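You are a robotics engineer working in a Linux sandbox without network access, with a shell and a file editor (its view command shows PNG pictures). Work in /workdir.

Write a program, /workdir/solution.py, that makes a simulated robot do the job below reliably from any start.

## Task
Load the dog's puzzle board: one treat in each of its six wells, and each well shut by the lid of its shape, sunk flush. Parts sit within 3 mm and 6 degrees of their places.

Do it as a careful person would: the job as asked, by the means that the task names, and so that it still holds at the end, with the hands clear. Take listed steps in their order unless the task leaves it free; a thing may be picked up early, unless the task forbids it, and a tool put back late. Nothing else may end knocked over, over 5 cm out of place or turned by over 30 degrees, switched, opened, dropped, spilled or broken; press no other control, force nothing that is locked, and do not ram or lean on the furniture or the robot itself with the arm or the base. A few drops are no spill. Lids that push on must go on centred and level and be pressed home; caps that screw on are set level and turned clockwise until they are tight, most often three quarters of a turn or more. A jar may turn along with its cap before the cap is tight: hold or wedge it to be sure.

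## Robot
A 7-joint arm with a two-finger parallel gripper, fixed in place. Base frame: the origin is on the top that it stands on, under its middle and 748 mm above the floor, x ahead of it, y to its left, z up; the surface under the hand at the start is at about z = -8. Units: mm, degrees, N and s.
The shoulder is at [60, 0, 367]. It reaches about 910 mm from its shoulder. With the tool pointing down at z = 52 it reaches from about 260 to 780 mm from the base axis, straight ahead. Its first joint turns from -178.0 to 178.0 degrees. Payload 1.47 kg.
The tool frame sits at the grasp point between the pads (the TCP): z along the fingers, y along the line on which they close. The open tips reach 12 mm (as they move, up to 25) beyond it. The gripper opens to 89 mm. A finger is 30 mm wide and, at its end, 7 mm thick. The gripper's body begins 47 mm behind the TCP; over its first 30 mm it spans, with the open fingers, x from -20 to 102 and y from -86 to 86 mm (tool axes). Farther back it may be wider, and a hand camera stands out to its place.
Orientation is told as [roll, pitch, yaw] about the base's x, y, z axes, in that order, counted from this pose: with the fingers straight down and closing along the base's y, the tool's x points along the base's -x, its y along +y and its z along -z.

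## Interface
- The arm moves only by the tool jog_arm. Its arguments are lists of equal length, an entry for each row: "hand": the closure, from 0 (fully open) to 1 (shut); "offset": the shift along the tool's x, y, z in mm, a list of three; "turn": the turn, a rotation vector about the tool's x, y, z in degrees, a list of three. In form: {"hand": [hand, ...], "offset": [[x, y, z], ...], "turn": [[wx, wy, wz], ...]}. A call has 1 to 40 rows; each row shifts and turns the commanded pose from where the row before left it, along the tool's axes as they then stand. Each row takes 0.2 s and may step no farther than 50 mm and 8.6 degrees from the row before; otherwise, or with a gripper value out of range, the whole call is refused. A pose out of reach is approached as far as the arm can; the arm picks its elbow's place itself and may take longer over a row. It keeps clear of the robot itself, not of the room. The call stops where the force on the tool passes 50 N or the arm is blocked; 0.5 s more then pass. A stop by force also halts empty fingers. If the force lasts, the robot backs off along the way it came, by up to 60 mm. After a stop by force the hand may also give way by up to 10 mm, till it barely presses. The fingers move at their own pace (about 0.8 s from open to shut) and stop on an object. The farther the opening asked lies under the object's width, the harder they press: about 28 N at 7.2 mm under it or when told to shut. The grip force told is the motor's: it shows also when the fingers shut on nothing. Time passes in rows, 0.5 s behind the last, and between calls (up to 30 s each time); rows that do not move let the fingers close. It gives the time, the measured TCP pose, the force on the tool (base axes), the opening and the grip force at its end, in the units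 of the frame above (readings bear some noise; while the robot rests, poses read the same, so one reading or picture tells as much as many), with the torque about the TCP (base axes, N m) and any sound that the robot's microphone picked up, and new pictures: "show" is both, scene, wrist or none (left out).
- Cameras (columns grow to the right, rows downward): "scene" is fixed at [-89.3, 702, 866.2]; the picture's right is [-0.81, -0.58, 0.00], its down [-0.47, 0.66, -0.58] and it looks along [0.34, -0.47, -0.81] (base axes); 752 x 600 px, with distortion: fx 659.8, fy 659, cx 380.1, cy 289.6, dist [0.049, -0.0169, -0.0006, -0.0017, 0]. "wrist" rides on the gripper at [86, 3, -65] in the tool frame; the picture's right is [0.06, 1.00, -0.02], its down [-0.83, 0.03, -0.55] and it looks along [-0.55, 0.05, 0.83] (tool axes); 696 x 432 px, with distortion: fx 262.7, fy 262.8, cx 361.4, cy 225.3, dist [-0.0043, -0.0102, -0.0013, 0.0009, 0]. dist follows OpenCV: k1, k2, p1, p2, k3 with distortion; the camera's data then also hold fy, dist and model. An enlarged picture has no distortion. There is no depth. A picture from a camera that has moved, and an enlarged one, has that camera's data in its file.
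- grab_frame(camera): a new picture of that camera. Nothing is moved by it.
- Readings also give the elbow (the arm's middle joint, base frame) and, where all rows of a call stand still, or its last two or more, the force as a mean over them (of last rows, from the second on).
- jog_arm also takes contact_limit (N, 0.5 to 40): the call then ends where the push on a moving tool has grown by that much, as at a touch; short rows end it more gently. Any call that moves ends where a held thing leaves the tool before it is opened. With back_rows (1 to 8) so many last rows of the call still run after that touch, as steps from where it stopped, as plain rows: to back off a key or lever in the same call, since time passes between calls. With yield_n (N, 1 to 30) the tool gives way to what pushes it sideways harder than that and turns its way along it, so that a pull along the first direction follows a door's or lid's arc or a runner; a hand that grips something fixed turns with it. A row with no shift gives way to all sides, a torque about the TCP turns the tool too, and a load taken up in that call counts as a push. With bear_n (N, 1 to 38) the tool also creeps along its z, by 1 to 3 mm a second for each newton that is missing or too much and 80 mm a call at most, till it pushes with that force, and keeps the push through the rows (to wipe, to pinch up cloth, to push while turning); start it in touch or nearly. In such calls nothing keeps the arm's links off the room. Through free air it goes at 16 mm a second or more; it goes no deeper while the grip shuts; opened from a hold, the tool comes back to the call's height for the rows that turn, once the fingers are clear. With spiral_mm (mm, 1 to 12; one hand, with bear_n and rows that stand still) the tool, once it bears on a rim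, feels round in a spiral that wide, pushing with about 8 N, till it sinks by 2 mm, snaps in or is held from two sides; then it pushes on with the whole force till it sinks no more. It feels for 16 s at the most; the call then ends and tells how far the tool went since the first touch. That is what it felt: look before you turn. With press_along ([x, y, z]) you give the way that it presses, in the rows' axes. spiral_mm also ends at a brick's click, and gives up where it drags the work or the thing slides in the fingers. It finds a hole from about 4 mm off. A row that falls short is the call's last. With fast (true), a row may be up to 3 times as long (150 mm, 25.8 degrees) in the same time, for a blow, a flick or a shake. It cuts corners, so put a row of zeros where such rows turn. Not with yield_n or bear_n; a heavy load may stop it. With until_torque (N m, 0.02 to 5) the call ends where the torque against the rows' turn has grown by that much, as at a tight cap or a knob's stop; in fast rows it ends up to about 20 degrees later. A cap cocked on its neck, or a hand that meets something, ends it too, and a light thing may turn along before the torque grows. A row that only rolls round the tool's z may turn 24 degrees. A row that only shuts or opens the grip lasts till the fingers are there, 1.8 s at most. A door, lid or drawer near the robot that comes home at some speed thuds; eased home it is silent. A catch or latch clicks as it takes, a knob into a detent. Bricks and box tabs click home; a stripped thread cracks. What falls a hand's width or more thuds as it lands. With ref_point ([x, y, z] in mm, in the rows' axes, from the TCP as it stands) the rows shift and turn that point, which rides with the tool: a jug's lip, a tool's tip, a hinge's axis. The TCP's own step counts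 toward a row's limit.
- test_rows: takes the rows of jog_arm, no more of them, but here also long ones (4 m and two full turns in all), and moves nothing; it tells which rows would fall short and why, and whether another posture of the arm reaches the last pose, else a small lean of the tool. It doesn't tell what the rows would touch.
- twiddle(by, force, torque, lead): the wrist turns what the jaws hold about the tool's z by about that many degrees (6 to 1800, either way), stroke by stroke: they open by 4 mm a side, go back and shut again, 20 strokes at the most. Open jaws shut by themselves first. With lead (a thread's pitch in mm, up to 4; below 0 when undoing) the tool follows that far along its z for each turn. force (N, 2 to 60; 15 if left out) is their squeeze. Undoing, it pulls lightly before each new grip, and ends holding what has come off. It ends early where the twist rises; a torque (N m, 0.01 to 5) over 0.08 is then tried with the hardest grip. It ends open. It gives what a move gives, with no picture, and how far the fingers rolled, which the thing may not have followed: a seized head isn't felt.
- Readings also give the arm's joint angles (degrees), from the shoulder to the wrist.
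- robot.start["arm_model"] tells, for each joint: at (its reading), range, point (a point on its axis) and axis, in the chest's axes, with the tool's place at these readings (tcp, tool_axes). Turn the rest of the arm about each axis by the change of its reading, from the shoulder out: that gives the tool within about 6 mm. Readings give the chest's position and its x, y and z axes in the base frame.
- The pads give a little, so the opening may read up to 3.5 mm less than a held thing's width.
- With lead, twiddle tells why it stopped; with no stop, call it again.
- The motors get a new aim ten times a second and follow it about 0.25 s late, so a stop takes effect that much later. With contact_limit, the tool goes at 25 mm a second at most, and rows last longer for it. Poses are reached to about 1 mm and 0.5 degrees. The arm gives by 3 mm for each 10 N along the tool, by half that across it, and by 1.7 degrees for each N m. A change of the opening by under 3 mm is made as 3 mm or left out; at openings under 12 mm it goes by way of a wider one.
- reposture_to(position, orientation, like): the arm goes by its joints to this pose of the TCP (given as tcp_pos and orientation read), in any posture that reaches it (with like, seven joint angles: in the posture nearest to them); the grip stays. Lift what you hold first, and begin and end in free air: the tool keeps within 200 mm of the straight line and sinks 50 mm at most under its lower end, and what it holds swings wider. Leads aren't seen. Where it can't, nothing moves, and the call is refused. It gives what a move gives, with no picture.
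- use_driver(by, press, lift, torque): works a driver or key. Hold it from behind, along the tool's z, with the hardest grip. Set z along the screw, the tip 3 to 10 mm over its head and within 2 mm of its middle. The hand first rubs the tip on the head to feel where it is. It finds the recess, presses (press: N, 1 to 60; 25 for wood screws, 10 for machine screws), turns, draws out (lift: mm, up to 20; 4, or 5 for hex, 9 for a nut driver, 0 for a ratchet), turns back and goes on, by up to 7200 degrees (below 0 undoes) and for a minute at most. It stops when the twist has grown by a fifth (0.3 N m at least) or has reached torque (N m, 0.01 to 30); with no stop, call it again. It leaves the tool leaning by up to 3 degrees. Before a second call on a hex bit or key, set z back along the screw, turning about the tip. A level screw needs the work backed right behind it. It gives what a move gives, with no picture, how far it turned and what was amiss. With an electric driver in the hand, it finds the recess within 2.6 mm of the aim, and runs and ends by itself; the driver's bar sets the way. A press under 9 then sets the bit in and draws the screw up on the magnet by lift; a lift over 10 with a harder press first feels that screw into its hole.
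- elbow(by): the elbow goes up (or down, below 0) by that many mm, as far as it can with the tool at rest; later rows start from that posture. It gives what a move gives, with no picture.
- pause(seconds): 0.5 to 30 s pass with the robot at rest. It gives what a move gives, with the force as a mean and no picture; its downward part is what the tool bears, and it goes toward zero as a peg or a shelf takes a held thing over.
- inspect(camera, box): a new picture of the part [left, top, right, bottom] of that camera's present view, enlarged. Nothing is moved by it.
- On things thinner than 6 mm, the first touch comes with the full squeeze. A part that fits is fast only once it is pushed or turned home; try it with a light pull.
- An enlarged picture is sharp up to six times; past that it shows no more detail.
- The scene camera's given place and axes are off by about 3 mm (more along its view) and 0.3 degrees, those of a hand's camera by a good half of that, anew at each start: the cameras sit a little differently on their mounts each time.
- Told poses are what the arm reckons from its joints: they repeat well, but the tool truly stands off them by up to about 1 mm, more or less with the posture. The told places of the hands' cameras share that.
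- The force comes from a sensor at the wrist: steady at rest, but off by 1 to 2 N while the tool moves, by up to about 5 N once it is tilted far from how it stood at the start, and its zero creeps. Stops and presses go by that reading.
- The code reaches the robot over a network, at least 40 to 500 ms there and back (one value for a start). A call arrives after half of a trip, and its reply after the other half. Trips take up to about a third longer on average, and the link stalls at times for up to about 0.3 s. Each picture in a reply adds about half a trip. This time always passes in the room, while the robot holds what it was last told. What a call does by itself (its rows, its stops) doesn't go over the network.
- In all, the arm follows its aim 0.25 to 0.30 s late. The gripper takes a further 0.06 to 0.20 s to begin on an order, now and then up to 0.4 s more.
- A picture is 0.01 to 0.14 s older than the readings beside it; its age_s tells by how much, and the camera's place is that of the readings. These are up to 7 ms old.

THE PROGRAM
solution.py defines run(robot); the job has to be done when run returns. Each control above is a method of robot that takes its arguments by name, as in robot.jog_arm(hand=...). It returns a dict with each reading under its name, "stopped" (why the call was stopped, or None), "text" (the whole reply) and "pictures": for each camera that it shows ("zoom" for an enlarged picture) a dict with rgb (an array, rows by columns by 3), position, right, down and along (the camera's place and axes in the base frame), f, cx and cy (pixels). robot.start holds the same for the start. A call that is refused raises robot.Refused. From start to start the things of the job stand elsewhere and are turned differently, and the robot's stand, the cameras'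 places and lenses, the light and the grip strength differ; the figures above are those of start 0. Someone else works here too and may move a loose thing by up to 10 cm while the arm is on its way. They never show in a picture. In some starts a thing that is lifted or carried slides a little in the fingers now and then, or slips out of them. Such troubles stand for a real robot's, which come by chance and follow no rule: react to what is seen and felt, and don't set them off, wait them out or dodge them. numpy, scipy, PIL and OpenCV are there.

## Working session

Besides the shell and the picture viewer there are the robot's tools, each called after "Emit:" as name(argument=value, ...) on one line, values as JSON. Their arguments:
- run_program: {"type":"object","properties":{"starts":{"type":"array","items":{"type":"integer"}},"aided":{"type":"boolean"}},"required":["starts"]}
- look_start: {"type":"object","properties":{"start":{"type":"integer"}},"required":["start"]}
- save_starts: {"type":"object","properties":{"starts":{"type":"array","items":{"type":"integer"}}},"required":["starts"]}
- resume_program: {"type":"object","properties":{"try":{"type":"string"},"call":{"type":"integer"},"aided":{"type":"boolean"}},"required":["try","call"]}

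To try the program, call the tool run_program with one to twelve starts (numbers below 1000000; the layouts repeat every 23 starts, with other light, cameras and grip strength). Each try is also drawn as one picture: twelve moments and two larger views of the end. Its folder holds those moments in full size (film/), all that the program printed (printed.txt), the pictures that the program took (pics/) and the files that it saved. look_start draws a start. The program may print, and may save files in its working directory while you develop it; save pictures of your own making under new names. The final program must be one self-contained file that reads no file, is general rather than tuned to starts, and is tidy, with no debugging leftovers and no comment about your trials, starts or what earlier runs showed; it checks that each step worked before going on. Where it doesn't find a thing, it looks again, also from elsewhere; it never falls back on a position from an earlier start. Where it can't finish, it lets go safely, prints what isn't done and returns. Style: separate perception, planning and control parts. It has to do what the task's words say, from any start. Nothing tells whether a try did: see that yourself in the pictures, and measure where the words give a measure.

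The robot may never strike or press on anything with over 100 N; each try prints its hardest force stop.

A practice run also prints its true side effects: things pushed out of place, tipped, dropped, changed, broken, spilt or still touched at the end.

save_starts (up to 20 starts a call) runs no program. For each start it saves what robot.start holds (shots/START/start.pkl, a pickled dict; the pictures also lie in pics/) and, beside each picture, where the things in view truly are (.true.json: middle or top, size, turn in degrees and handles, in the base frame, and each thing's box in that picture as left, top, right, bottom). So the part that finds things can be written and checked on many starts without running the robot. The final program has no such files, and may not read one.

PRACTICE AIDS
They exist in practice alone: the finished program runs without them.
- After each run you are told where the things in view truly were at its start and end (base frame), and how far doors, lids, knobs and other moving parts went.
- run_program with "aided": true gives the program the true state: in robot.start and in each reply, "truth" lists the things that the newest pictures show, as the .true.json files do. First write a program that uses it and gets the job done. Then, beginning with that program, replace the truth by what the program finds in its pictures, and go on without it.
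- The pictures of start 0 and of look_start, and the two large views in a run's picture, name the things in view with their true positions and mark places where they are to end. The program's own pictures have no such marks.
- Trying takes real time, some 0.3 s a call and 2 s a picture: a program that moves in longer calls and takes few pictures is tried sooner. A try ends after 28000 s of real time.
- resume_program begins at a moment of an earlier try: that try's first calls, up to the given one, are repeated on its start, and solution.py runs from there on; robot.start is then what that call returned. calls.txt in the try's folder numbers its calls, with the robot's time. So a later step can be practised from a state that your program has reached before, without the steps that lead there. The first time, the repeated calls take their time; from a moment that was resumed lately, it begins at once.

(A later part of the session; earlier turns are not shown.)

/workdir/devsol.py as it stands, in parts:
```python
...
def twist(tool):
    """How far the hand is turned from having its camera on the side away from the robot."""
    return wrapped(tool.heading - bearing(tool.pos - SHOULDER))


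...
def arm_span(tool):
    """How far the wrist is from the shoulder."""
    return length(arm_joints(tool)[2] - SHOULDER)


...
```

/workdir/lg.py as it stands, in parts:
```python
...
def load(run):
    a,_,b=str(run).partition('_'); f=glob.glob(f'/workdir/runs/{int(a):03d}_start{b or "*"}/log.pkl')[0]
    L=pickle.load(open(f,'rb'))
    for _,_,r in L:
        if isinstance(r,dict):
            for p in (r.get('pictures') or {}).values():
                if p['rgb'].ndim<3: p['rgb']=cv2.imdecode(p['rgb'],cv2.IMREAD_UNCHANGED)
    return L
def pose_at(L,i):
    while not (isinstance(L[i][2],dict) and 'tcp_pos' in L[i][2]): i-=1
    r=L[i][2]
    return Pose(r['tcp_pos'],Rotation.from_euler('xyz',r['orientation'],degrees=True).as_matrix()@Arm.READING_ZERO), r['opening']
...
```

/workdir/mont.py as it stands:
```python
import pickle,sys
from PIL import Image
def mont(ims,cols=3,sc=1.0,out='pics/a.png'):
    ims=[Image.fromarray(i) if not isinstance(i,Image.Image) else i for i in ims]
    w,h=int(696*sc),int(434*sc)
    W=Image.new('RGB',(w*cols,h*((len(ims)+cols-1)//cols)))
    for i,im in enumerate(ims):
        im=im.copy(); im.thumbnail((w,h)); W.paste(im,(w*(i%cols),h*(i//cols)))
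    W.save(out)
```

```bash
cd /workdir && F='pocket\|spot_board\|sight_w\|elbow\|line up\|find_board'; for s in 53 48 50; do grep -v "$F" runs/026_start$s/notes.txt | grep -m1 -B5 "out of the camera" | sed 's/  */ /g' | cut -c1-170; echo; done;  grep -v "$F" runs/026_start47/notes.txt | grep -B5 -A5 "STOPPED" | sed 's/  */ /g' | cut -c1-190; echo; grep -v "$F" runs/026_start54/notes.txt | grep -m1 -B6 "is blocked" | sed 's/  */ /g' | cut -c1-130; echo;  grep -v "$F" runs/026_start56/notes.txt | grep -m1 -B4 "did not get" | sed 's/  */ /g' | cut -c1-190; grep -m1 -A30 EXC runs/026_start48/notes.txt | grep File | tail -4
```

```text
Setback: the fingers are empty.
[233 t=391] map L[(546,285),(644,155),(795,269),(883,119)] T[]
[236 t=396] map L[(790,266),(640,152),(546,285),(883,119)] T[]
[237 t=396] recognise oval [638.24 155.72 -6.2 ] h=-161.1 tilt=0.0 ERR [-157.77 -114.28 -5.67] 20.9 truetilt 0 agreement=0.36 misfit=1.60 next=1.91
[237 t=396] recognise pentagonal [642.39 146.13 25.21] h=140.4 tilt=122.9 ERR [-2.07 0.76 3.01] -1.6 truetilt 122 agreement=1.00 misfit=0.11 next=0.84
Setback: the place is out of the camera's view.

[348 t=629] closed well=round agreement=0.88
[350 t=633] map L[(693,65)] T[(484,-205),(463,-221),(452,-203)]
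[352 t=636] map L[(691,64)] T[(484,-205),(463,-221),(452,-203)]
[353 t=636] recognise oval [687.96 66.42 -9.31] h=55.5 tilt=0.0 ERR [231.96 275.42 -4.24] 19.5 truetilt 119 agreement=0.34 misfit=1.62 next=1.97
[353 t=636] recognise pentagonal [697.06 60.25 21.61] h=176.7 tilt=122.8 ERR [-1.85 -0.72 3.17] -2.3 truetilt 122 agreement=1.00 misfit=0.12 next=0.83
Setback: the place is out of the camera's view.

[239 t=491] flush proud=0.46
[241 t=492] closed well=round agreement=1.00
[243 t=497] map L[(606,330),(763,310),(595,179),(405,334)] T[]
[244 t=497] recognise oval [596.77 176.58 -17.2 ] h=177.7 tilt=0.0 ERR [-174.23 -141.42 -9.52] -65.3 truetilt 0 agreement=0.41 misfit=1.58 next=1.86
[244 t=497] recognise pentagonal [595.65 186.05 15.63] h=-56.2 tilt=122.7 ERR [-0.35 -0.75 -1.11] -1.2 truetilt 122 agreement=1.00 misfit=0.10 next=0.81
Setback: the place is out of the camera's view.

[5 t=10] survey [368. -90.7 33. ] h=136.00 k=1.0700 score=1.75
[5 t=10] map L[(846,37),(539,14),(632,-87),(611,58),(530,164),(717,-219)] T[]
[7 t=14] survey [372.3 -95.4 33. ] h=136.00 k=1.0700 score=0.68
[7 t=14] map L[(635,-87),(719,-219),(846,37),(539,14),(611,58),(530,164)] T[(147,-300),(187,-363),(141,-395),(94,-406),(221,-350),(155,-342)]
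[10 t=20] map L[(539,13),(529,160),(603,48),(635,-87),(719,-219),(846,37)] T[(216,-356),(140,-306),(150,-348),(183,-369),(141,-395),(94,-406)]
[12 t=32] STOPPED why=stopped in row 31: the force on the tool passed its limit at 50 N (the readings are from after the stop); the commanded pose is now the measured one
[21 t=50] calibrate [371.05 -93.35 35.3 ] h=135.34 k=1.0748 TRUE [371.0, -93.0] [-5.0, 35.0] 135.0 1.0677 agreement=0.99 mount=[-2.03 -0.58 1.35 0.1 0.5 -0.5 ] rise=2.30 n=4
[23 t=54] map L[(539,13),(529,160),(603,48),(635,-87),(719,-219),(846,37)] T[(145,-302),(154,-343),(187,-367),(93,-408),(220,-353),(140,-399)]
[24 t=54] recognise dog treat [ 140.46 -398.4 -1.08] h=-41.1 tilt=0.0 ERR [-0.54 1.6 0.79] 0.9 truetilt 0 agreement=1.00 misfit=0.07 next=0
[26 t=58] pin dog treat [ 140.6 -398.6 -0.99] h=-41.0 tilt=0.1 ERR [-0.39 1.41 0.88] 1.0 truetilt 0 agreement=0.95
[32 t=71] held dog treat [299.86 35.75 84.52] h=60.5 tilt=9.4 ERR [-0.89 0.02 0.27] 0.5 truetilt 10 agreement=1.00 change=[ 0.47 0.11 2.14 -0.21 0.42 -0.63]

[392 t=882] held triangular [ 89.93 288.03 92.23] h=-172.6 tilt=0.4 ERR [ 0.33 -0.41 0.07] 0.4 truetilt 0 agreement=1.00 change=[ 
[399 t=898] lowered err=[0.15 0.89 0.46] force=8.00 lean=20.39
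[401 t=902] flush proud=0.31
[403 t=903] closed well=triangular agreement=0.92
[405 t=910] map L[(-215,474)] T[(109,486)]
[406 t=910] recognise hexagonal [-215.84 474.92 -1.86] h=-0.3 tilt=0.0 ERR [0.16 0.91 0.03] -0.3 truetilt 0 agreement=1.00 misfit=
Setback: the way to the well is blocked.

[99 t=192] hold excess=-9.52
Setback: the fingers are empty.
[104 t=199] map L[(416,-462),(557,-294),(226,-458),(261,-552),(639,-525),(358,-652)] T[(289,72),(354,135),(307,122)]
[105 t=202] TEXT text=["out of reach, approached as far as the arm can: row 5 (row 5: the arm would meet the robot's body; short by 20.0 mm and 1.0 degrees)"]
Setback: the arm did not get where it was sent.
  File "solution.py", line 827, in follow
  File "solution.py", line 797, in snap
  File "solution.py", line 790, in silhouette
  File "solution.py", line 360, in sample
```

```bash
cd /workdir && cat > jt.py <<'E'
from lg import *
import sys
L=load(sys.argv[1])
for i in range(int(sys.argv[2]),int(sys.argv[3])+1):
    n,kw,r=L[i]
    if 'joint angles' in r:
        p,_=pose_at(L,i); print(i,r['t'],n,len(kw.get('hand',[])),kw.get('contact_limit',''),p.pos.round(1),'tw',round(twist(p)),'lean',round(180-p.tilt),'span',round(arm_span(p)),np.int32(r['joint angles']),r['ft_force'],r['opening'],(r['stopped'] or '')[:60])
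E
python3 jt.py 26_47 0 13; python3 jt.py 26_56 97 107; python3 -c "
from lg import *
print(load('26_47')[12][2]['text'])" | grep -v chest; grep 'recog\|DROP' runs/026_start54/notes.txt | grep hexag | head -5 | cut -c1-80
```

```text
0 0.0 start 0  [512.  128.1 247. ] tw 164 lean 0 span 414 [ -59   28   81  122  -33   58 -139] [0.0, 0.0, 0.0] 88.8 
1 3.6 reposture_to 0  [560.5 141.9 310.5] tw 0 lean 0 span 483 [ 15  10   0 106   0  62   0] [0.0, 0.0, 0.0] 88.8 
2 5.6 jog_arm 6  [512.  127.7 429.5] tw 0 lean 28 span 377 [ 15 -22   0 132   0  41   0] [0.2, -0.2, 0.0] 88.8 
4 10.0 jog_arm 12  [ 489.1 -192.9  429.8] tw 0 lean 28 span 377 [ -7 -22 -14 132  -9  41   6] [0.5, -0.1, -0.1] 88.8 
6 14.3 jog_arm 12  [ 264.8 -423.6  429.7] tw 0 lean 28 span 378 [-30 -25 -29 131 -20  44  15] [0.6, -0.3, 0.3] 88.8 
8 19.5 jog_arm 15  [334.1 -83.5 272.5] tw 0 lean 12 span 206 [ -6 -46 -11 166 -11  47   8] [0.3, -0.4, 0.4] 88.8 
11 25.4 jog_arm 9  [468.8 -68.6  80.7] tw 10 lean 0 span 340 [  3  20 -11 140  12  19 -18] [0.2, -0.1, 0.2] 0.0 
12 32.3 jog_arm 40 3.0 [469.1 -68.3  59.3] tw 9 lean 0 span 344 [  2  24  -9 139  14  16 -20] [0.5, 0.2, 0.7] 0.0 stopped in row 31: the force on the tool passed its limit at
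13 33.3 jog_arm 1  [468.3 -68.3  99. ] tw 9 lean 0 span 337 [  4  17 -13 140  10  22 -17] [0.3, 0.1, -0.2] 0.0 
97 188.1 jog_arm 2  [ 326.5 -203.   120.1] tw 9 lean 0 span 259 [-49   2  12 156  -1  21  -7] [0.0, 0.4, -0.3] 19.2 
98 190.6 jog_arm 7  [ 177.5 -183.7  131.7] tw -3 lean 20 span 232 [-63  -7   5 162   2  45   0] [-0.1, 0.5, -0.3] 28.1 
99 192.2 jog_arm 1  [ 178.  -184.1  131.4] tw -2 lean 20 span 233 [-63  -7   5 161   2  45   0] [-0.1, 0.0, 0.2] 10.1 
100 193.1 jog_arm 1  [ 178.  -184.1  131.4] tw -2 lean 20 span 233 [-63  -7   5 161   2  45   0] [-0.1, 0.1, 0.1] 10.1 
101 197.6 jog_arm 10  [ 304.2 -166.2  272.9] tw -52 lean 24 span 208 [-69 -60  52 165  31  50  37] [-0.2, -0.4, 0.4] 88.8 
102 198.6 elbow 0  [ 304.4 -166.4  273. ] tw -52 lean 24 span 209 [-69 -60  52 165  31  50  37] [0.0, -0.3, 0.3] 88.8 
105 201.6 jog_arm 13  [331.8 -70.8 229.5] tw -67 lean 24 span 203 [-60 -71  70 163  49  59  43] [-0.3, -0.1, 0.3] 88.8 
106 202.6 jog_arm 1  [331.6 -71.2 229.5] tw -67 lean 24 span 203 [-60 -71  70 164  48  59  43] [-0.3, 0.0, 0.3] 88.8 
107 205.9 jog_arm 12  [ 562.7 -133.1  310.4] tw 0 lean 0 span 483 [-132  -26  107  105   27   68  -19] [-0.3, -0.1, 0.5] 88.8 
t: 32.3
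tcp_pos: [469.1, -68.3, 59.3]
orientation: [-0.1, 0.1, -180.0]
ft_force: [0.5, 0.2, 0.7]
torque: [0.04, 0.07, 0.0]
opening: 0.0
finger_force: 0.2
joint angles: [2.2, 24.6, -9.5, 139.2, 14.3, 16.8, -20.2]
elbow: [229.0, -2.2, 611.9]
joints allow a turn about the tool's z of: [230.0, -210.0]
stops so far: 1, the hardest at 50 N
stopped in row 31: the force on the tool passed its limit at 50 N (the readings are from after the stop); the commanded pose is now the measured one
[230 t=483] recognise hexagonal [-139.83  284.43   -2.21] h=3.7 tilt=0.0 ERR [ 0
[406 t=910] recognise hexagonal [-215.84  474.92   -1.86] h=-0.3 tilt=0.0 ERR [0
[414 t=926] recognise hexagonal [-216.48  474.99   -2.11] h=59.6 tilt=0.0 ERR [-
[454 t=1013] recognise hexagonal [-215.81  474.64   -1.95] h=-0.2 tilt=0.0 ERR [
[495 t=1100] recognise hexagonal [-216.38  474.76   -2.2 ] h=59.7 tilt=0.0 ERR [
```

```bash
cd /workdir && wc -l src/*.py && cat build.sh && cat ed.py && cat src/a_models.py
```

```text
  284 src/a_models.py
  669 src/b_perception.py
  383 src/c_planning.py
  133 src/d_control.py
  442 src/e_job.py
   60 src/z_dev.py
 1971 total
#!/bin/bash
# build.sh dev [extra] | final
cd /workdir
if [ "$1" = final ]; then cat src/[a-e]_*.py | grep -v '# DEV$' > solution.py
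else cat src/[a-e]_*.py $2 src/z_dev.py > solution.py; fi
cat src/[a-e]_*.py src/z_dev.py > devsol.py
python3 -c "import ast;ast.parse(open('/workdir/solution.py').read())"
def sub(f,a,b,n=1):
    import glob
    f=glob.glob(f'/workdir/src/{f}_*.py')[0]; s=open(f).read()
    assert s.count(a)==n,(s.count(a),a)
    open(f,'w').write(s.replace(a,b))
def between(f,a,b,new):
    import glob
    f=glob.glob(f'/workdir/src/{f}_*.py')[0]; s=open(f).read()
    assert s.count(a)==1,(s.count(a),a)
    i=s.index(a); j=s.index(b,i+1) if b else len(s)
    open(f,'w').write(s[:i]+new+s[j:])
"""Load the dog's puzzle board: a treat into each well, then each well shut by its lid.

Units are mm, degrees and N; poses are in the robot's base frame unless said otherwise.
The parts of this file: models, perception, planning, control, and the job that joins them.
"""
import contextlib
import copy
import itertools
from dataclasses import dataclass, field, replace

import cv2
import numpy as np
from scipy import ndimage
from scipy.optimize import least_squares, linear_sum_assignment
from scipy.spatial.transform import Rotation


class Setback(Exception):
    """A step did not work out; the job looks again and tries anew."""


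class NoWay(Setback):
    """No pose or route that would serve is within reach and clear of everything."""


class Loss(Setback):
    """A treat or a lid is not where it should be; it may lie anywhere, also on the board."""


# ======================================================================================
# Models: poses, the puzzle's parts, the robot's hand and stand
# ======================================================================================

UP = np.array([0.0, 0.0, 1.0])


def turned(vector):
    """The rotation matrix of a rotation vector in degrees."""
    return Rotation.from_rotvec(vector, degrees=True).as_matrix()


def turn_of(matrix):
    return Rotation.from_matrix(matrix).as_rotvec(degrees=True)


def spin(angle):
    return turned(UP * angle)


def wrapped(angle):
    return (angle + 180.0) % 360.0 - 180.0


def bearing(vector):
    return np.degrees(np.arctan2(vector[1], vector[0]))


def length(vectors):
    return np.linalg.norm(vectors, axis=-1)


def apart(a, b):
    """The level distance between two places."""
    return length(np.asarray(a)[..., :2] - np.asarray(b)[..., :2])


def polygon(half_x, half_y=None, z=0.0, sides=32, phase=0.0):
    """The corners of a regular polygon whose sides lie half_x and half_y from its middle."""
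    angles = np.radians(phase + 360.0 * np.arange(sides) / sides)
    halves = np.array([half_x, half_y or half_x]) / np.cos(np.pi / sides)
    return np.c_[halves * np.c_[np.cos(angles), np.sin(angles)], np.full(sides, z)]


def box(xs, ys, zs):
    return np.array(list(itertools.product(xs, ys, zs)), float)


class Pose:
    """A rigid placement; a @ b is b, given in the axes of a."""

    def __init__(self, pos=(0.0, 0.0, 0.0), rot=None):
        self.pos = np.array(pos, float)
        self.rot = np.eye(3) if rot is None else rot

    def __matmul__(self, other):
        return Pose(self.apply(other.pos), self.rot @ other.rot)

    def apply(self, points):
        return np.asarray(points) @ self.rot.T + self.pos

    def inverse(self):
        return Pose(-self.pos @ self.rot, self.rot.T)

    def raised(self, height):
        return Pose(self.pos + UP * height, self.rot)

    def nudged(self, change):
        """Shifted by change[:3] and turned about its own origin by change[3:]."""
        return Pose(self.pos + change[:3], turned(change[3:]) @ self.rot)

    def levelled(self):
        return Pose(self.pos, spin(self.heading))

    @property
    def heading(self):
        return bearing(self.rot[:, 0])

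    @property
    def tilt(self):
        return np.degrees(np.arccos(np.clip(self.rot[2, 2], -1.0, 1.0)))


# The puzzle's parts are given at scale 1; their common scale is measured on the board.

@dataclass(frozen=True)
class Shape:
    name: str
    sides: int
    phase: float
    half_x: float
    half_y: float
    period: int  # the least turn after which the lid fits again

    def outline(self, grown=0.0, z=0.0):
        return polygon(self.half_x + grown, self.half_y + grown, z, self.sides, self.phase)


SHAPES = (
    Shape("round", 32, 0.0, 28.9, 28.9, 15),
    Shape("triangular", 3, 90.0, 21.5, 21.5, 120),
    Shape("square", 4, 45.0, 26.0, 26.0, 90),
    Shape("oval", 16, 11.25, 35.0, 24.0, 180),
    Shape("hexagonal", 6, 90.0, 27.8, 27.8, 60),
    Shape("pentagonal", 5, 90.0, 25.9, 25.9, 72),
)
BOARD_HALF = (154.8, 104.8)
BOARD_HEIGHT = 38.0
WELL_PLACES = box((-95.0, 0.0, 95.0), (-47.5, 47.5), (0.0,))
WELL_PLAY = 0.72
POCKET_RADIUS = 17.5
CHAMFER = 1.0
LID_THICKNESS = 8.0
LID_HEIGHT = 33.6
KNOB_WIDTH = 21.6
KNOB_GRIP_HEIGHT = 28.0
TREAT_WIDTH = 18.6
TREAT_HEIGHT = 16.5


def lid_solid(shape, scale):
    """A lid as convex parts (plate, neck, head), with the origin under its knob."""
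    head = KNOB_WIDTH / 2
    parts = (
        [shape.outline(z=1.3), shape.outline(z=LID_THICKNESS - 0.5)],
        [polygon(8.8, z=z, sides=16) for z in (LID_THICKNESS, 25.0)],
        [polygon(head - inset, z=LID_HEIGHT - below, sides=24)
         for inset, below in ((0.0, 7.5), (0.0, 2.0), (0.6, 0.6), (2.0, 0.0))],
    )
    return [np.vstack(rings) * scale for rings in parts]


def treat_solid(scale):
    """A treat as one block with rounded edges, with the origin under its middle."""
    rounding = 3.1
    half = TREAT_WIDTH / 2 - rounding
    corners = box((-half, half), (-half, half), (rounding, TREAT_HEIGHT - rounding))
    ways = box((0, 1), (0, 1), (0, 1))[1:]
    outward = box((-1, 1), (-1, 1), (-1, 1))[:, None] * ways / length(ways)[:, None]
    return [(corners[:, None] + rounding * outward).reshape(-1, 3) * scale]


@dataclass(eq=False)
class Well:
    shape: Shape
    place: Pose  # on the board at scale 1
    filled: bool = False
    shut: bool = False


@dataclass
class Board:
    pose: Pose  # the middle of its top face
    scale: float
    wells: list = field(default_factory=list)

    @property
    def top(self):
        return self.pose.pos[2]

    @property
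    def foot(self):
        return self.top - BOARD_HEIGHT * self.scale

    def mouth(self, well):
        return self.pose @ Pose(well.place.pos * self.scale, well.place.rot)

    def seat(self, well):
        """The pose of the well's lid when it is sunk flush."""
        return self.mouth(well).raised(-LID_THICKNESS * self.scale)

    def corners(self, depths=(0.0,), grown=0.0):
        x, y = np.add(BOARD_HALF, grown)
        return self.pose.apply(box((-x, x), (-y, y), np.negative(depths)) * self.scale)

    def ground(self, point):
        """The height of the board or the table under a point."""
        return self.top if self.covers(point) else self.foot

    def covers(self, points, margin=0.0):
        local = self.pose.inverse().apply(points)[..., :2]
        return np.all(np.abs(local) < np.multiply(BOARD_HALF, self.scale) + margin, axis=-1)

    def hides(self, point, eye):
        """Whether the board stands in the way of a view of something small on the table."""
        share = (self.top - self.foot) / (eye[2] - self.foot)
        return not self.covers(point) and self.covers(point + share * (eye - point), margin=9.0)


@dataclass
class Thing:
    """A measured loose part; shape is None for a treat."""
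    shape: Shape
    scale: float
    pose: Pose
    colour: np.ndarray
    sunk: bool = False  # a lid that lies in a well, which hides the sides of its plate
    toppled: bool = False  # a lid that lies on its side, with the plate over the knob

    @property
    def solid(self):
        if self.shape is None:
            return treat_solid(self.scale)
        hidden = LID_THICKNESS / 2 if self.sunk else 0.0
        return [part[part[:, 2] > hidden] for part in lid_solid(self.shape, self.scale)]

    @property
    def width(self):
        """Where the fingers take it."""
        if self.shape is None:
            return TREAT_WIDTH * self.scale
        return (LID_THICKNESS if self.toppled else KNOB_WIDTH) * self.scale

    @property
    def open_gap(self):
        return self.width + (14.0 if self.shape else 10.0)


FULL_GAP = 89.0
FINGER_HALF_WIDTH = 15.0
SHOULDER = np.array([60.0, 0.0, 367.0])
UPPER_ARM, FOREARM, WRIST_OFFSET, TOOL_LENGTH = 297.7, 351.2, 76.0, 246.8
STAND_PLATE = ((-137.0, 142.0), (-132.0, 216.0), (68.0, 101.0))
STAND_POLE = (-98.0, 167.0)
CAMERA_BOX = ((68, 108), (-22, 22), (-92, -47))
FINGERS_DOWN = np.diag([1.0, -1.0, -1.0])


def tool_rot(heading, lean=0.0):
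    """The tool with its camera side toward heading and its fingers leaning that way."""
    return spin(heading) @ turned([0.0, -lean, 0.0]) @ FINGERS_DOWN


def tip_reach(gap):
    """How far the finger tips stand beyond the TCP at this opening."""
    return float(np.interp(gap, [0.0, 20.0, 40.0, 65.0, 89.0], [24.0, 24.5, 23.5, 19.5, 12.0]))


def tip_height(tool, gap):
    """The height of the finger tips' lowest corner."""
    x, y = FINGER_HALF_WIDTH, gap / 2 + 7.0
    return tool.apply(box((-x, x), (-y, y), (tip_reach(gap),)))[:, 2].min()


def hand_boxes(gap):
    """The gripper as x, y and z ranges in tool axes; the last one is the camera."""
    tip, half = tip_reach(gap), gap / 2
    finger = (((0, 7), (-42, 0)), ((3, 13), (-50, -13)), ((3, 24), (-60, -39)),
              ((0, 44), (-85, -56)))
    boxes = [((-15.5, 15.5), side * np.add(ys, half), np.add(zs, tip))
             for side in (-1, 1) for ys, zs in finger]
    return boxes + [((-23, 23), (-53, 53), (-80, -47)), ((-40, 40), (-53, 53), (-200, -80)),
                    ((-57, -25), (-18, 18), (-125, -74)), CAMERA_BOX]
```

```bash
cd /workdir && sed -n 1,420p src/b_perception.py
```

```text
# ======================================================================================
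# Perception
# ======================================================================================

def camera_pose(picture):
    axes = np.array([picture["right"], picture["down"], picture["along"]]).T
    return Pose(picture["position"], Rotation.from_matrix(axes).as_matrix())


def colour_of(rgb):
    """Red over green and green over blue, much the same in light and in shade."""
    return -np.diff(rgb) / (rgb.mean(axis=-1, keepdims=True) + 10)


def slope(profiles, blur):
    """The rise from sample to sample along each profile."""
    return ndimage.gaussian_filter1d(profiles, blur, axis=1, order=1, mode="nearest")


class View:
    """An undistorted picture of the hand's camera, with the parts that the hand hides."""

    def __init__(self, picture, tool, gap, mount_error):
        self.f = picture["f"]
        self.centre = np.array([picture["cx"], picture["cy"]])
        rgb = np.ascontiguousarray(picture["rgb"])
        self.clear = np.ones(rgb.shape[:2], bool)
        if picture.get("dist") is not None:
            lens = np.array([[self.f, 0, self.centre[0]],
                             [0, picture["fy"], self.centre[1]], [0, 0, 1]])
            distortion = np.array(picture["dist"], float)
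            rgb = cv2.undistort(rgb, lens, distortion)
            self.clear = cv2.undistort(np.float32(self.clear), lens, distortion) > 0.99
        self.told = camera_pose(picture)
        self.correct(mount_error)
        self.rgb = np.float32(rgb)
        self.light = np.log(self.rgb.mean(axis=2) + 8)
        self.colour = colour_of(cv2.GaussianBlur(self.rgb, (0, 0), 0.8))
        for ranges in hand_boxes(gap)[:-1]:
            grown = [(min(span) - 1.5, max(span) + 1.5) for span in ranges]
            self.clear &= ~self.cover(tool.apply(box(*grown)))

    def correct(self, mount_error):
        self.camera = self.told @ Pose().nudged(mount_error)

    def in_axes_of(self, frame):
        view = copy.copy(self)
        view.camera = frame.inverse() @ self.camera
        return view

    def project(self, points):
        local = (points - self.camera.pos) @ self.camera.rot
        return self.centre + self.f * local[..., :2] / np.maximum(local[..., 2:], 3.0)

    def on_plane(self, pixels, z):
        slopes = (pixels - self.centre) / self.f
        rays = np.insert(slopes, 2, 1.0, axis=-1) @ self.camera.rot.T
        return self.camera.pos + rays * (z - self.camera.pos[2]) / rays[..., 2:]

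    def pixel_size(self, point):
        return (point - self.camera.pos) @ self.camera.rot[:, 2] / self.f

    def cover(self, points):
        """The pixels that the convex hull of these points covers."""
        mask = np.zeros(self.clear.shape, np.uint8)
        pixels = np.int32(np.clip(self.project(points), -30000, 30000).round())
        return cv2.fillConvexPoly(mask, cv2.convexHull(pixels), 1) > 0

    def sees(self, points):
        return sample(self.clear, self.project(points)) > 0.99


def sample(image, pixels):
    """An image's values at fractional pixels; zero outside it."""
    grid = np.float32(pixels if pixels.ndim == 3 else pixels.reshape(1, -1, 2))
    values = cv2.remap(np.float32(image), grid, None, cv2.INTER_LINEAR)
    return values.reshape(pixels.shape[:-1] + image.shape[2:])


def level_grid(middle, cells, step):
    offsets = np.arange(-cells, cells + 1) * step
    xs, ys = np.meshgrid(offsets, offsets)
    return middle + np.dstack([xs, ys, np.zeros_like(xs)])


def depth_inside(mask):
    return cv2.distanceTransform(np.uint8(mask), cv2.DIST_L2, 5)


def commonest_green(colours):
    """The most frequent of those colours that the dull green table can have."""
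    counts, *edges = np.histogram2d(*colours.T, bins=40, range=((-0.45, -0.01), (-0.25, 0.45)))
    peak = np.unravel_index(ndimage.gaussian_filter(counts, 1.5).argmax(), counts.shape)
    return np.array([edge[index:index + 2].mean() for edge, index in zip(edges, peak)])


class TopView:
    """A view redrawn as seen from straight above, on a level plane."""

    def __init__(self, view, z, step):
        self.step = step
        cells = int(1.4 * (view.camera.pos[2] - z) / step)
        self.points = level_grid([*view.camera.pos[:2], z], cells, step)
        self.pixels = view.project(self.points)
        self.seen = self.take(view.clear & ~view.cover(box(*STAND_PLATE))) > 0.99
        self.colour, self.light = self.take(view.colour), self.take(view.light)
        self.table_colour = commonest_green(self.colour[self.seen])
        self.table = self.seen & (length(self.colour - self.table_colour) < 0.12)

    def take(self, image):
        return sample(image, self.pixels)

    def at(self, layer, points):
        return sample(layer, (points - self.points[0, 0])[..., :2] / self.step)


# ---- The board -----------------------------------------------------------------------

def board_template(heading, scale, step):
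    """Weights that ask for wood on the board's top, and for none in its wells or around it."""
    local = level_grid(np.zeros(3), int(225 / step), step) @ spin(heading) / scale
    outside = (np.abs(local[..., :2]) - BOARD_HALF).max(axis=-1)
    to_well = length(local[:, :, None] - WELL_PLACES).min(axis=-1)
    top, wells, around = (outside < 0) & (to_well > 33), to_well < 20, abs(outside - 10) < 10
    return np.float32(top / top.sum() - 0.6 * wells / wells.sum() - 0.4 * around / around.sum())


def spot_board(view, z, scales):
    """The board's rough pose and how well it matches there (2 at best)."""
    top = TopView(view, z, 5.0)
    brightest = cv2.morphologyEx(top.light, cv2.MORPH_CLOSE, np.ones((17, 17)))
    redness, yellowness = top.colour[..., 0], top.colour[..., 1]
    outshines_table = top.light > min(np.log(240), np.median(top.light[top.table]) + 0.35)
    wood = ((redness > -0.07) & (redness < 0.45) & (yellowness > -0.02) & (yellowness < 0.6)
            & (top.light > brightest - 0.25) & (~top.table | outshines_table))
    evidence = np.float32(np.where(wood, 1, -1) * top.seen)
    best = (-np.inf, None)
    for heading, scale in itertools.product(range(0, 180, 4), scales):
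        scores = cv2.filter2D(evidence, -1, board_template(heading, scale, top.step),
                              borderType=cv2.BORDER_CONSTANT)
        _, score, _, (column, row) = cv2.minMaxLoc(scores)
        if score > best[0]:
            best = (score, Board(Pose(top.points[row, column], spin(heading)), scale))
    return best


def along_sides(corners, count):
    """Points along a polygon's sides, and the outward normals there."""
    sides = np.roll(corners, -1, axis=0) - corners
    shares = np.linspace(0.0, 1.0, max(1, count // len(corners)) + 2)[1:-1] * 0.86 + 0.07
    points = corners[:, None] + shares[:, None] * sides[:, None]
    normals = np.cross(sides, UP) / length(sides)[:, None]
    return points.reshape(-1, 3), np.repeat(normals, len(shares), axis=0)


def rim_edges(shape, place):
    return along_sides(place.apply(shape.outline(WELL_PLAY, -CHAMFER)), 48)


def board_edges(board):
    """Points on the board's border and open rims, at scale 1, with normals toward the wood."""
    x, y = BOARD_HALF
    border, outward = along_sides(box((-x, x), (-y, y), (-CHAMFER,))[[0, 2, 3, 1]], 120)
    edges = [(border, -outward)]
    edges += [rim_edges(well.shape, well.place) for well in board.wells if not well.shut]
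    return [np.vstack(part) for part in zip(*edges)]


def edge_slopes(view, board, edges, offsets):
    """How fast the light rises per mm across each edge point, and which points are in sight."""
    points, normals = board.pose.apply(edges[0] * board.scale), edges[1] @ board.pose.rot.T
    lines = points[:, None] + offsets[:, None] * normals[:, None]
    sideways = np.cross(normals, UP)[:, None]
    light = np.mean([sample(view.light, view.project(lines + shift * sideways))
                     for shift in (-1.0, -0.5, 0.0, 0.5, 1.0)], axis=0)
    step = offsets[1] - offsets[0]
    slopes = slope(light, 2.0) / step
    in_sight = (view.sees(lines - sideways) & view.sees(lines + sideways)).all(axis=1)
    in_sight &= sample(view.cover(box(*STAND_PLATE)), view.project(points)) == 0
    return lines, slopes * in_sight[:, None], in_sight


def mark_edges(view, board, edges, roam, reach):
    """Where the edge points show: all slide together by up to roam, then each by up to reach."""
    step = max(0.1, reach / 25)
    span = 1.5 * roam + reach
    offsets = np.arange(-span, span + step, step)
    lines, slopes, in_sight = edge_slopes(view, board, edges, offsets)
    rows = np.arange(len(lines))
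    slides = level_grid(np.zeros(3), int(roam / 0.4), 0.4).reshape(-1, 3) @ edges[1].T
    support = np.clip(slopes, 0.0, 0.5)[rows, np.int32((slides + span) / step + 0.5)]
    slide = slides[support.sum(axis=1).argmax()]
    slopes = slopes * (np.abs(offsets - slide[:, None]) <= reach)
    found = slopes.max(axis=1) > 0.06 / max(1.0, reach / 3)
    return found, view.project(lines[rows, slopes.argmax(axis=1)][found]), in_sight.sum()


def fit_board(board, views, leeway, passes, mount_error=None):
    """Fit the board to its edges; leeway is that of x, y, z, heading and scale in percent.

    With mount_error, the error of the camera's mount is fitted too. Gives the board, that
    error, and the share of the edge points in sight that lie where they should.
    """
    edges = board_edges(board)
    values = np.zeros(5)
    if mount_error is not None:
        values, leeway = np.r_[values, mount_error], np.r_[leeway, 3, 3, 4, 0.3, 0.3, 0.3]

    def adjust(values):
        if mount_error is not None:
            for view in views:
                view.correct(values[5:])
        return replace(board, pose=board.pose.nudged(np.r_[values[:3], 0, 0, values[3]]),
                       scale=board.scale * (1 + values[4] / 100))

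    def misses(values):
        trial = adjust(values)
        gaps = []
        for view, (found, pixels, _) in zip(views, marks):
            shown = view.on_plane(pixels, trial.top - CHAMFER * trial.scale)
            local = trial.pose.inverse().apply(shown) / trial.scale
            gaps.append(((local - edges[0][found]) * edges[1][found]).sum(axis=1))
        return np.concatenate(gaps)

    for roam, reach in passes:
        marks = [mark_edges(view, adjust(values), edges, roam, reach) for view in views]
        values = robust_fit(misses, values, leeway, "soft_l1", 0.25)
    in_sight = max(30, sum(count for _, _, count in marks))
    return adjust(values), values[5:], np.sum(np.abs(misses(values)) < 0.8) / in_sight


def robust_fit(misses, start, leeway, loss, tolerance):
    """Least squares on the misses (mm), each value loosely held near zero by its leeway."""
    def residuals(values):
        return np.r_[misses(values), np.repeat(0.15 * values / leeway, 16)]
    return least_squares(residuals, start, loss=loss, f_scale=tolerance, ftol=1e-4,
                         max_nfev=40).x


def name_wells(view, board):
    """Which shape each of the six wells has, and which way round."""
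    def contrast(shape, place):
        _, slopes, in_sight = edge_slopes(view, board, rim_edges(shape, place),
                                          np.arange(-1.5, 1.6, 0.1))
        return np.clip(slopes.max(axis=1), 0.0, 0.25).sum() / max(1, in_sight.sum())

    matches = [[max(((contrast(shape, Pose(pos, spin(angle))), -angle)
                     for angle in (0, 90, 180, 270))) for shape in SHAPES] for pos in WELL_PLACES]
    scores, angles = np.moveaxis(matches, 2, 0)
    return [Well(SHAPES[j], Pose(WELL_PLACES[i], spin(-angles[i, j])))
            for i, j in zip(*linear_sum_assignment(-scores))]


def pocket_shows(view, board, well):
    """Whether the well's pocket is in sight and uncovered: darker within its rim than outside."""
    middles = level_grid(np.zeros(3), 3, 1.0).reshape(-1, 1, 3)
    rings = [board.seat(well).apply((middles + polygon(POCKET_RADIUS + offset)) * board.scale)
             for offset in (-2.0, 2.0)]
    inside, outside = (sample(view.light, view.project(ring)) for ring in rings)
    return view.sees(rings[0]).all() and np.percentile(outside - inside, 25, axis=1).max() > 0.25


def holds_treat(view, board, well):
    """Whether the well's pocket shows a block with dark gaps beside it; None if unsure."""
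    seat = board.seat(well)
    if not pocket_shows(view, board, well):
        note("pocket", well=well.shape.name, contrast=0.33, covered=True)  # DEV
        return None
    middles = level_grid(np.zeros(3), 9, 1.0).reshape(-1, 3)
    across_side = box((6.0, 10.5), range(-4, 5, 2), (0.0,)).reshape(2, -1, 3)
    squares = np.array([[across_side @ spin(heading + side) for side in range(0, 360, 90)]
                        for heading in range(0, 90, 15)])
    points = middles[:, None, None, None, None] + squares
    looks = cv2.GaussianBlur(view.light, (0, 0), 1.0) + 2 * view.colour[..., 0]
    pixels = view.project(seat.apply(points.reshape(len(middles), -1, 3) * board.scale))
    inside, outside = np.moveaxis(sample(looks, pixels).reshape(points.shape[:-1]), 3, 0)
    steps = (inside - outside) * (length(points[:, :, :, 1]) < POCKET_RADIUS - 1.0)
    contrast = np.median(steps.mean(axis=3), axis=2).max()
    note("pocket", well=well.shape.name, contrast=contrast)  # DEV
    return None if 0.29 < contrast < 0.37 else bool(contrast > 0.33)


def is_closed(view, board, well):
    """Whether the well's pocket is covered by something that lies within the well's rim."""
    _, slopes, in_sight = edge_slopes(view, board, rim_edges(well.shape, well.place),
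                                      np.arange(-2.5, 2.5, 0.1))
    rim_shown = np.sum(np.abs(slopes).max(axis=1) > 0.08) / max(20, in_sight.sum())
    note("closed", well=well.shape.name, agreement=rim_shown)  # DEV
    return rim_shown > 0.75 and not pocket_shows(view, board, well)


# ---- Loose things --------------------------------------------------------------------

@dataclass(eq=False)
class Spot:
    """A patch of colour that looks like a lid or a treat."""
    is_lid: bool
    pos: np.ndarray


def board_pixels(view, board, searched):
    """The pixels of the board and the lids in it; if it is searched, not those of strays on it."""
    whole = view.cover(board.corners((0.0, BOARD_HEIGHT), grown=6.0))
    if searched:
        wells = [well for well in board.wells if not well.shut]
        pockets = [board.seat(well).apply(polygon(POCKET_RADIUS + 3.0))
                   for well in wells if pocket_shows(view, board, well)]
        mouths = [board.mouth(well).apply(well.shape.outline(2.5) * board.scale) for well in wells]
        rest = view.clear.copy()
        for outlines, spread in ((pockets, 0.45), (mouths, 0.15), ([board.corners()], 0.17)):
            zone = rest & np.any([view.cover(outline) for outline in outlines], axis=0)
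            woody = zone & (length(view.colour - (0.2, 0.25)) < 0.35)
            if woody.any():
                wood = np.median(view.colour[woody], axis=0)
                whole[zone] = length(view.colour[zone] - wood) < spread
            rest &= ~zone
    for well in board.wells:
        if well.shut:
            whole |= shut_lid_pixels(view, board, well, searched)
    return whole


def shut_lid_pixels(view, board, well, searched):
    """The pixels of a well's lid; if the board is searched, only those of its knob's hue."""
    def hue(colour):
        return np.degrees(np.arctan2(colour[..., 1], colour[..., 0]))

    seat = board.seat(well)
    rings = [well.shape.outline(4.0, LID_THICKNESS), polygon(15.0, z=LID_HEIGHT + 3)]
    pixels = view.cover(seat.apply(np.vstack(rings) * board.scale))
    if not searched:
        return pixels
    knob = view.project(seat.apply(polygon(6.0, z=LID_HEIGHT) * board.scale))
    own = hue(np.median(sample(view.colour, knob), axis=0))
    return ndimage.binary_dilation(pixels & (np.abs(wrapped(hue(view.colour) - own)) < 14),
                                   iterations=3)


def in_pocket(view, pixel, board):
    return any(apart(view.on_plane(pixel, seat.pos[2]), seat.pos) < 0.8 * POCKET_RADIUS
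               for seat in map(board.seat, board.wells))


def blobs(top, mask, least, most):
    """The cells at the middles of a mask's blobs of a radius in this range, the widest first."""
    girth = cv2.GaussianBlur(depth_inside(mask) * top.step, (0, 0), 1.0)
    window = np.ones((2 * int(9 / top.step) + 1,) * 2)
    peaks = np.argwhere((girth > least) & (girth < most) & (girth == cv2.dilate(girth, window)))
    return sorted(map(tuple, peaks), key=lambda cell: -girth[cell])


def find_spots(view, top, board, searched, on_edge):
    """The lids (broad and vivid) and treats (small and brown) that a top view shows."""
    shown = top.seen & (top.light > np.log(24))
    if board is not None:
        shown &= top.take(board_pixels(view, board, searched)) < 0.5
    paleness = np.interp(top.light, np.log([200, 240]), [1.0, 0.65])
    vivid = (shown & (length(top.colour - top.table_colour) > 0.19 * paleness)
             & (length(top.colour) > 0.26 * paleness))
    vivid |= ndimage.binary_fill_holes(vivid) & ~top.table
    disc = cv2.getStructuringElement(cv2.MORPH_ELLIPSE, (2 * int(18 / top.step) + 1,) * 2)
    redness = np.ascontiguousarray(top.colour[..., 0])
    excess = cv2.morphologyEx(redness, cv2.MORPH_TOPHAT, disc)
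    ruddy = shown & (redness > 0.1) & (excess > 0.05 + 0.3 * cv2.dilate(excess, disc))
    spots = []
    for is_lid, cells in ((True, blobs(top, vivid, 8.5 if on_edge else 15.5, 40)),
                          (False, blobs(top, ruddy, 4.5, 15))):
        for cell in cells:
            pos = top.points[cell]
            red, yellow = np.median(top.at(top.colour, pos + polygon(4.0)), axis=0)
            likely = is_lid or (0.17 < red < 0.95 and -0.08 < yellow < 0.6)
            if searched and board.covers(view.on_plane(top.pixels[cell], board.top)):
                dark = top.light[cell] < top.at(top.light, pos + polygon(24.0)).max() - 0.35
                likely &= is_lid or (dark and not in_pocket(view, top.pixels[cell], board))
                pos = view.on_plane(top.pixels[cell], board.top + 10.0)
            if likely and all(apart(pos, spot.pos) > (44 if spot.is_lid else 15) for spot in spots):
                spots.append(Spot(is_lid, pos))
    return spots


class TableMap:
    """Where loose things and bare table were last seen."""

    STEP = 5.0

    def __init__(self):
        self.spots = []
        self.on_board = False  # whether something may have fallen onto the board
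        self.on_edge = False   # whether a lid may lean somewhere, and look slim from above
        self.cells = level_grid(np.zeros(3), 220, self.STEP)
        self.green = self.ground = np.zeros(self.cells.shape[:2], bool)

    def update(self, view, board):
        """Take in a wide view; gives the spots that it shows."""
        z = 12.0 + (0.0 if board is None else board.foot)
        height = view.camera.pos[2] - z
        top = TopView(view, z, height / 250)
        self.update_ground(top, board)

        def in_sight(spot):
            around = spot.pos + polygon(22.0 if spot.is_lid else 10.0)
            return (apart(spot.pos, view.camera.pos) < 1.1 * height
                    and top.at(top.seen, around).min() > 0.5)

        def outdated(old):
            if any(new.is_lid == old.is_lid and apart(new.pos, old.pos) < 20 for new in fresh):
                return True
            return in_sight(old) and not (board and board.hides(old.pos, view.camera.pos))

        fresh = [spot for spot in find_spots(view, top, board, self.on_board, self.on_edge)
                 if in_sight(spot) and self.surrounds(spot) and apart(spot.pos, SHOULDER) < 920]
        self.spots = fresh + [old for old in self.spots if not outdated(old)]
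        return fresh

    def update_ground(self, top, board):
        """The ground is the largest connected stretch of green, together with the board."""
        self.green = np.where(top.at(top.seen, self.cells) > 0.99,
                              top.at(top.table, self.cells) > 0.3, self.green)
        ground = depth_inside(self.green) * self.STEP > 6.0
        if board is not None:
```

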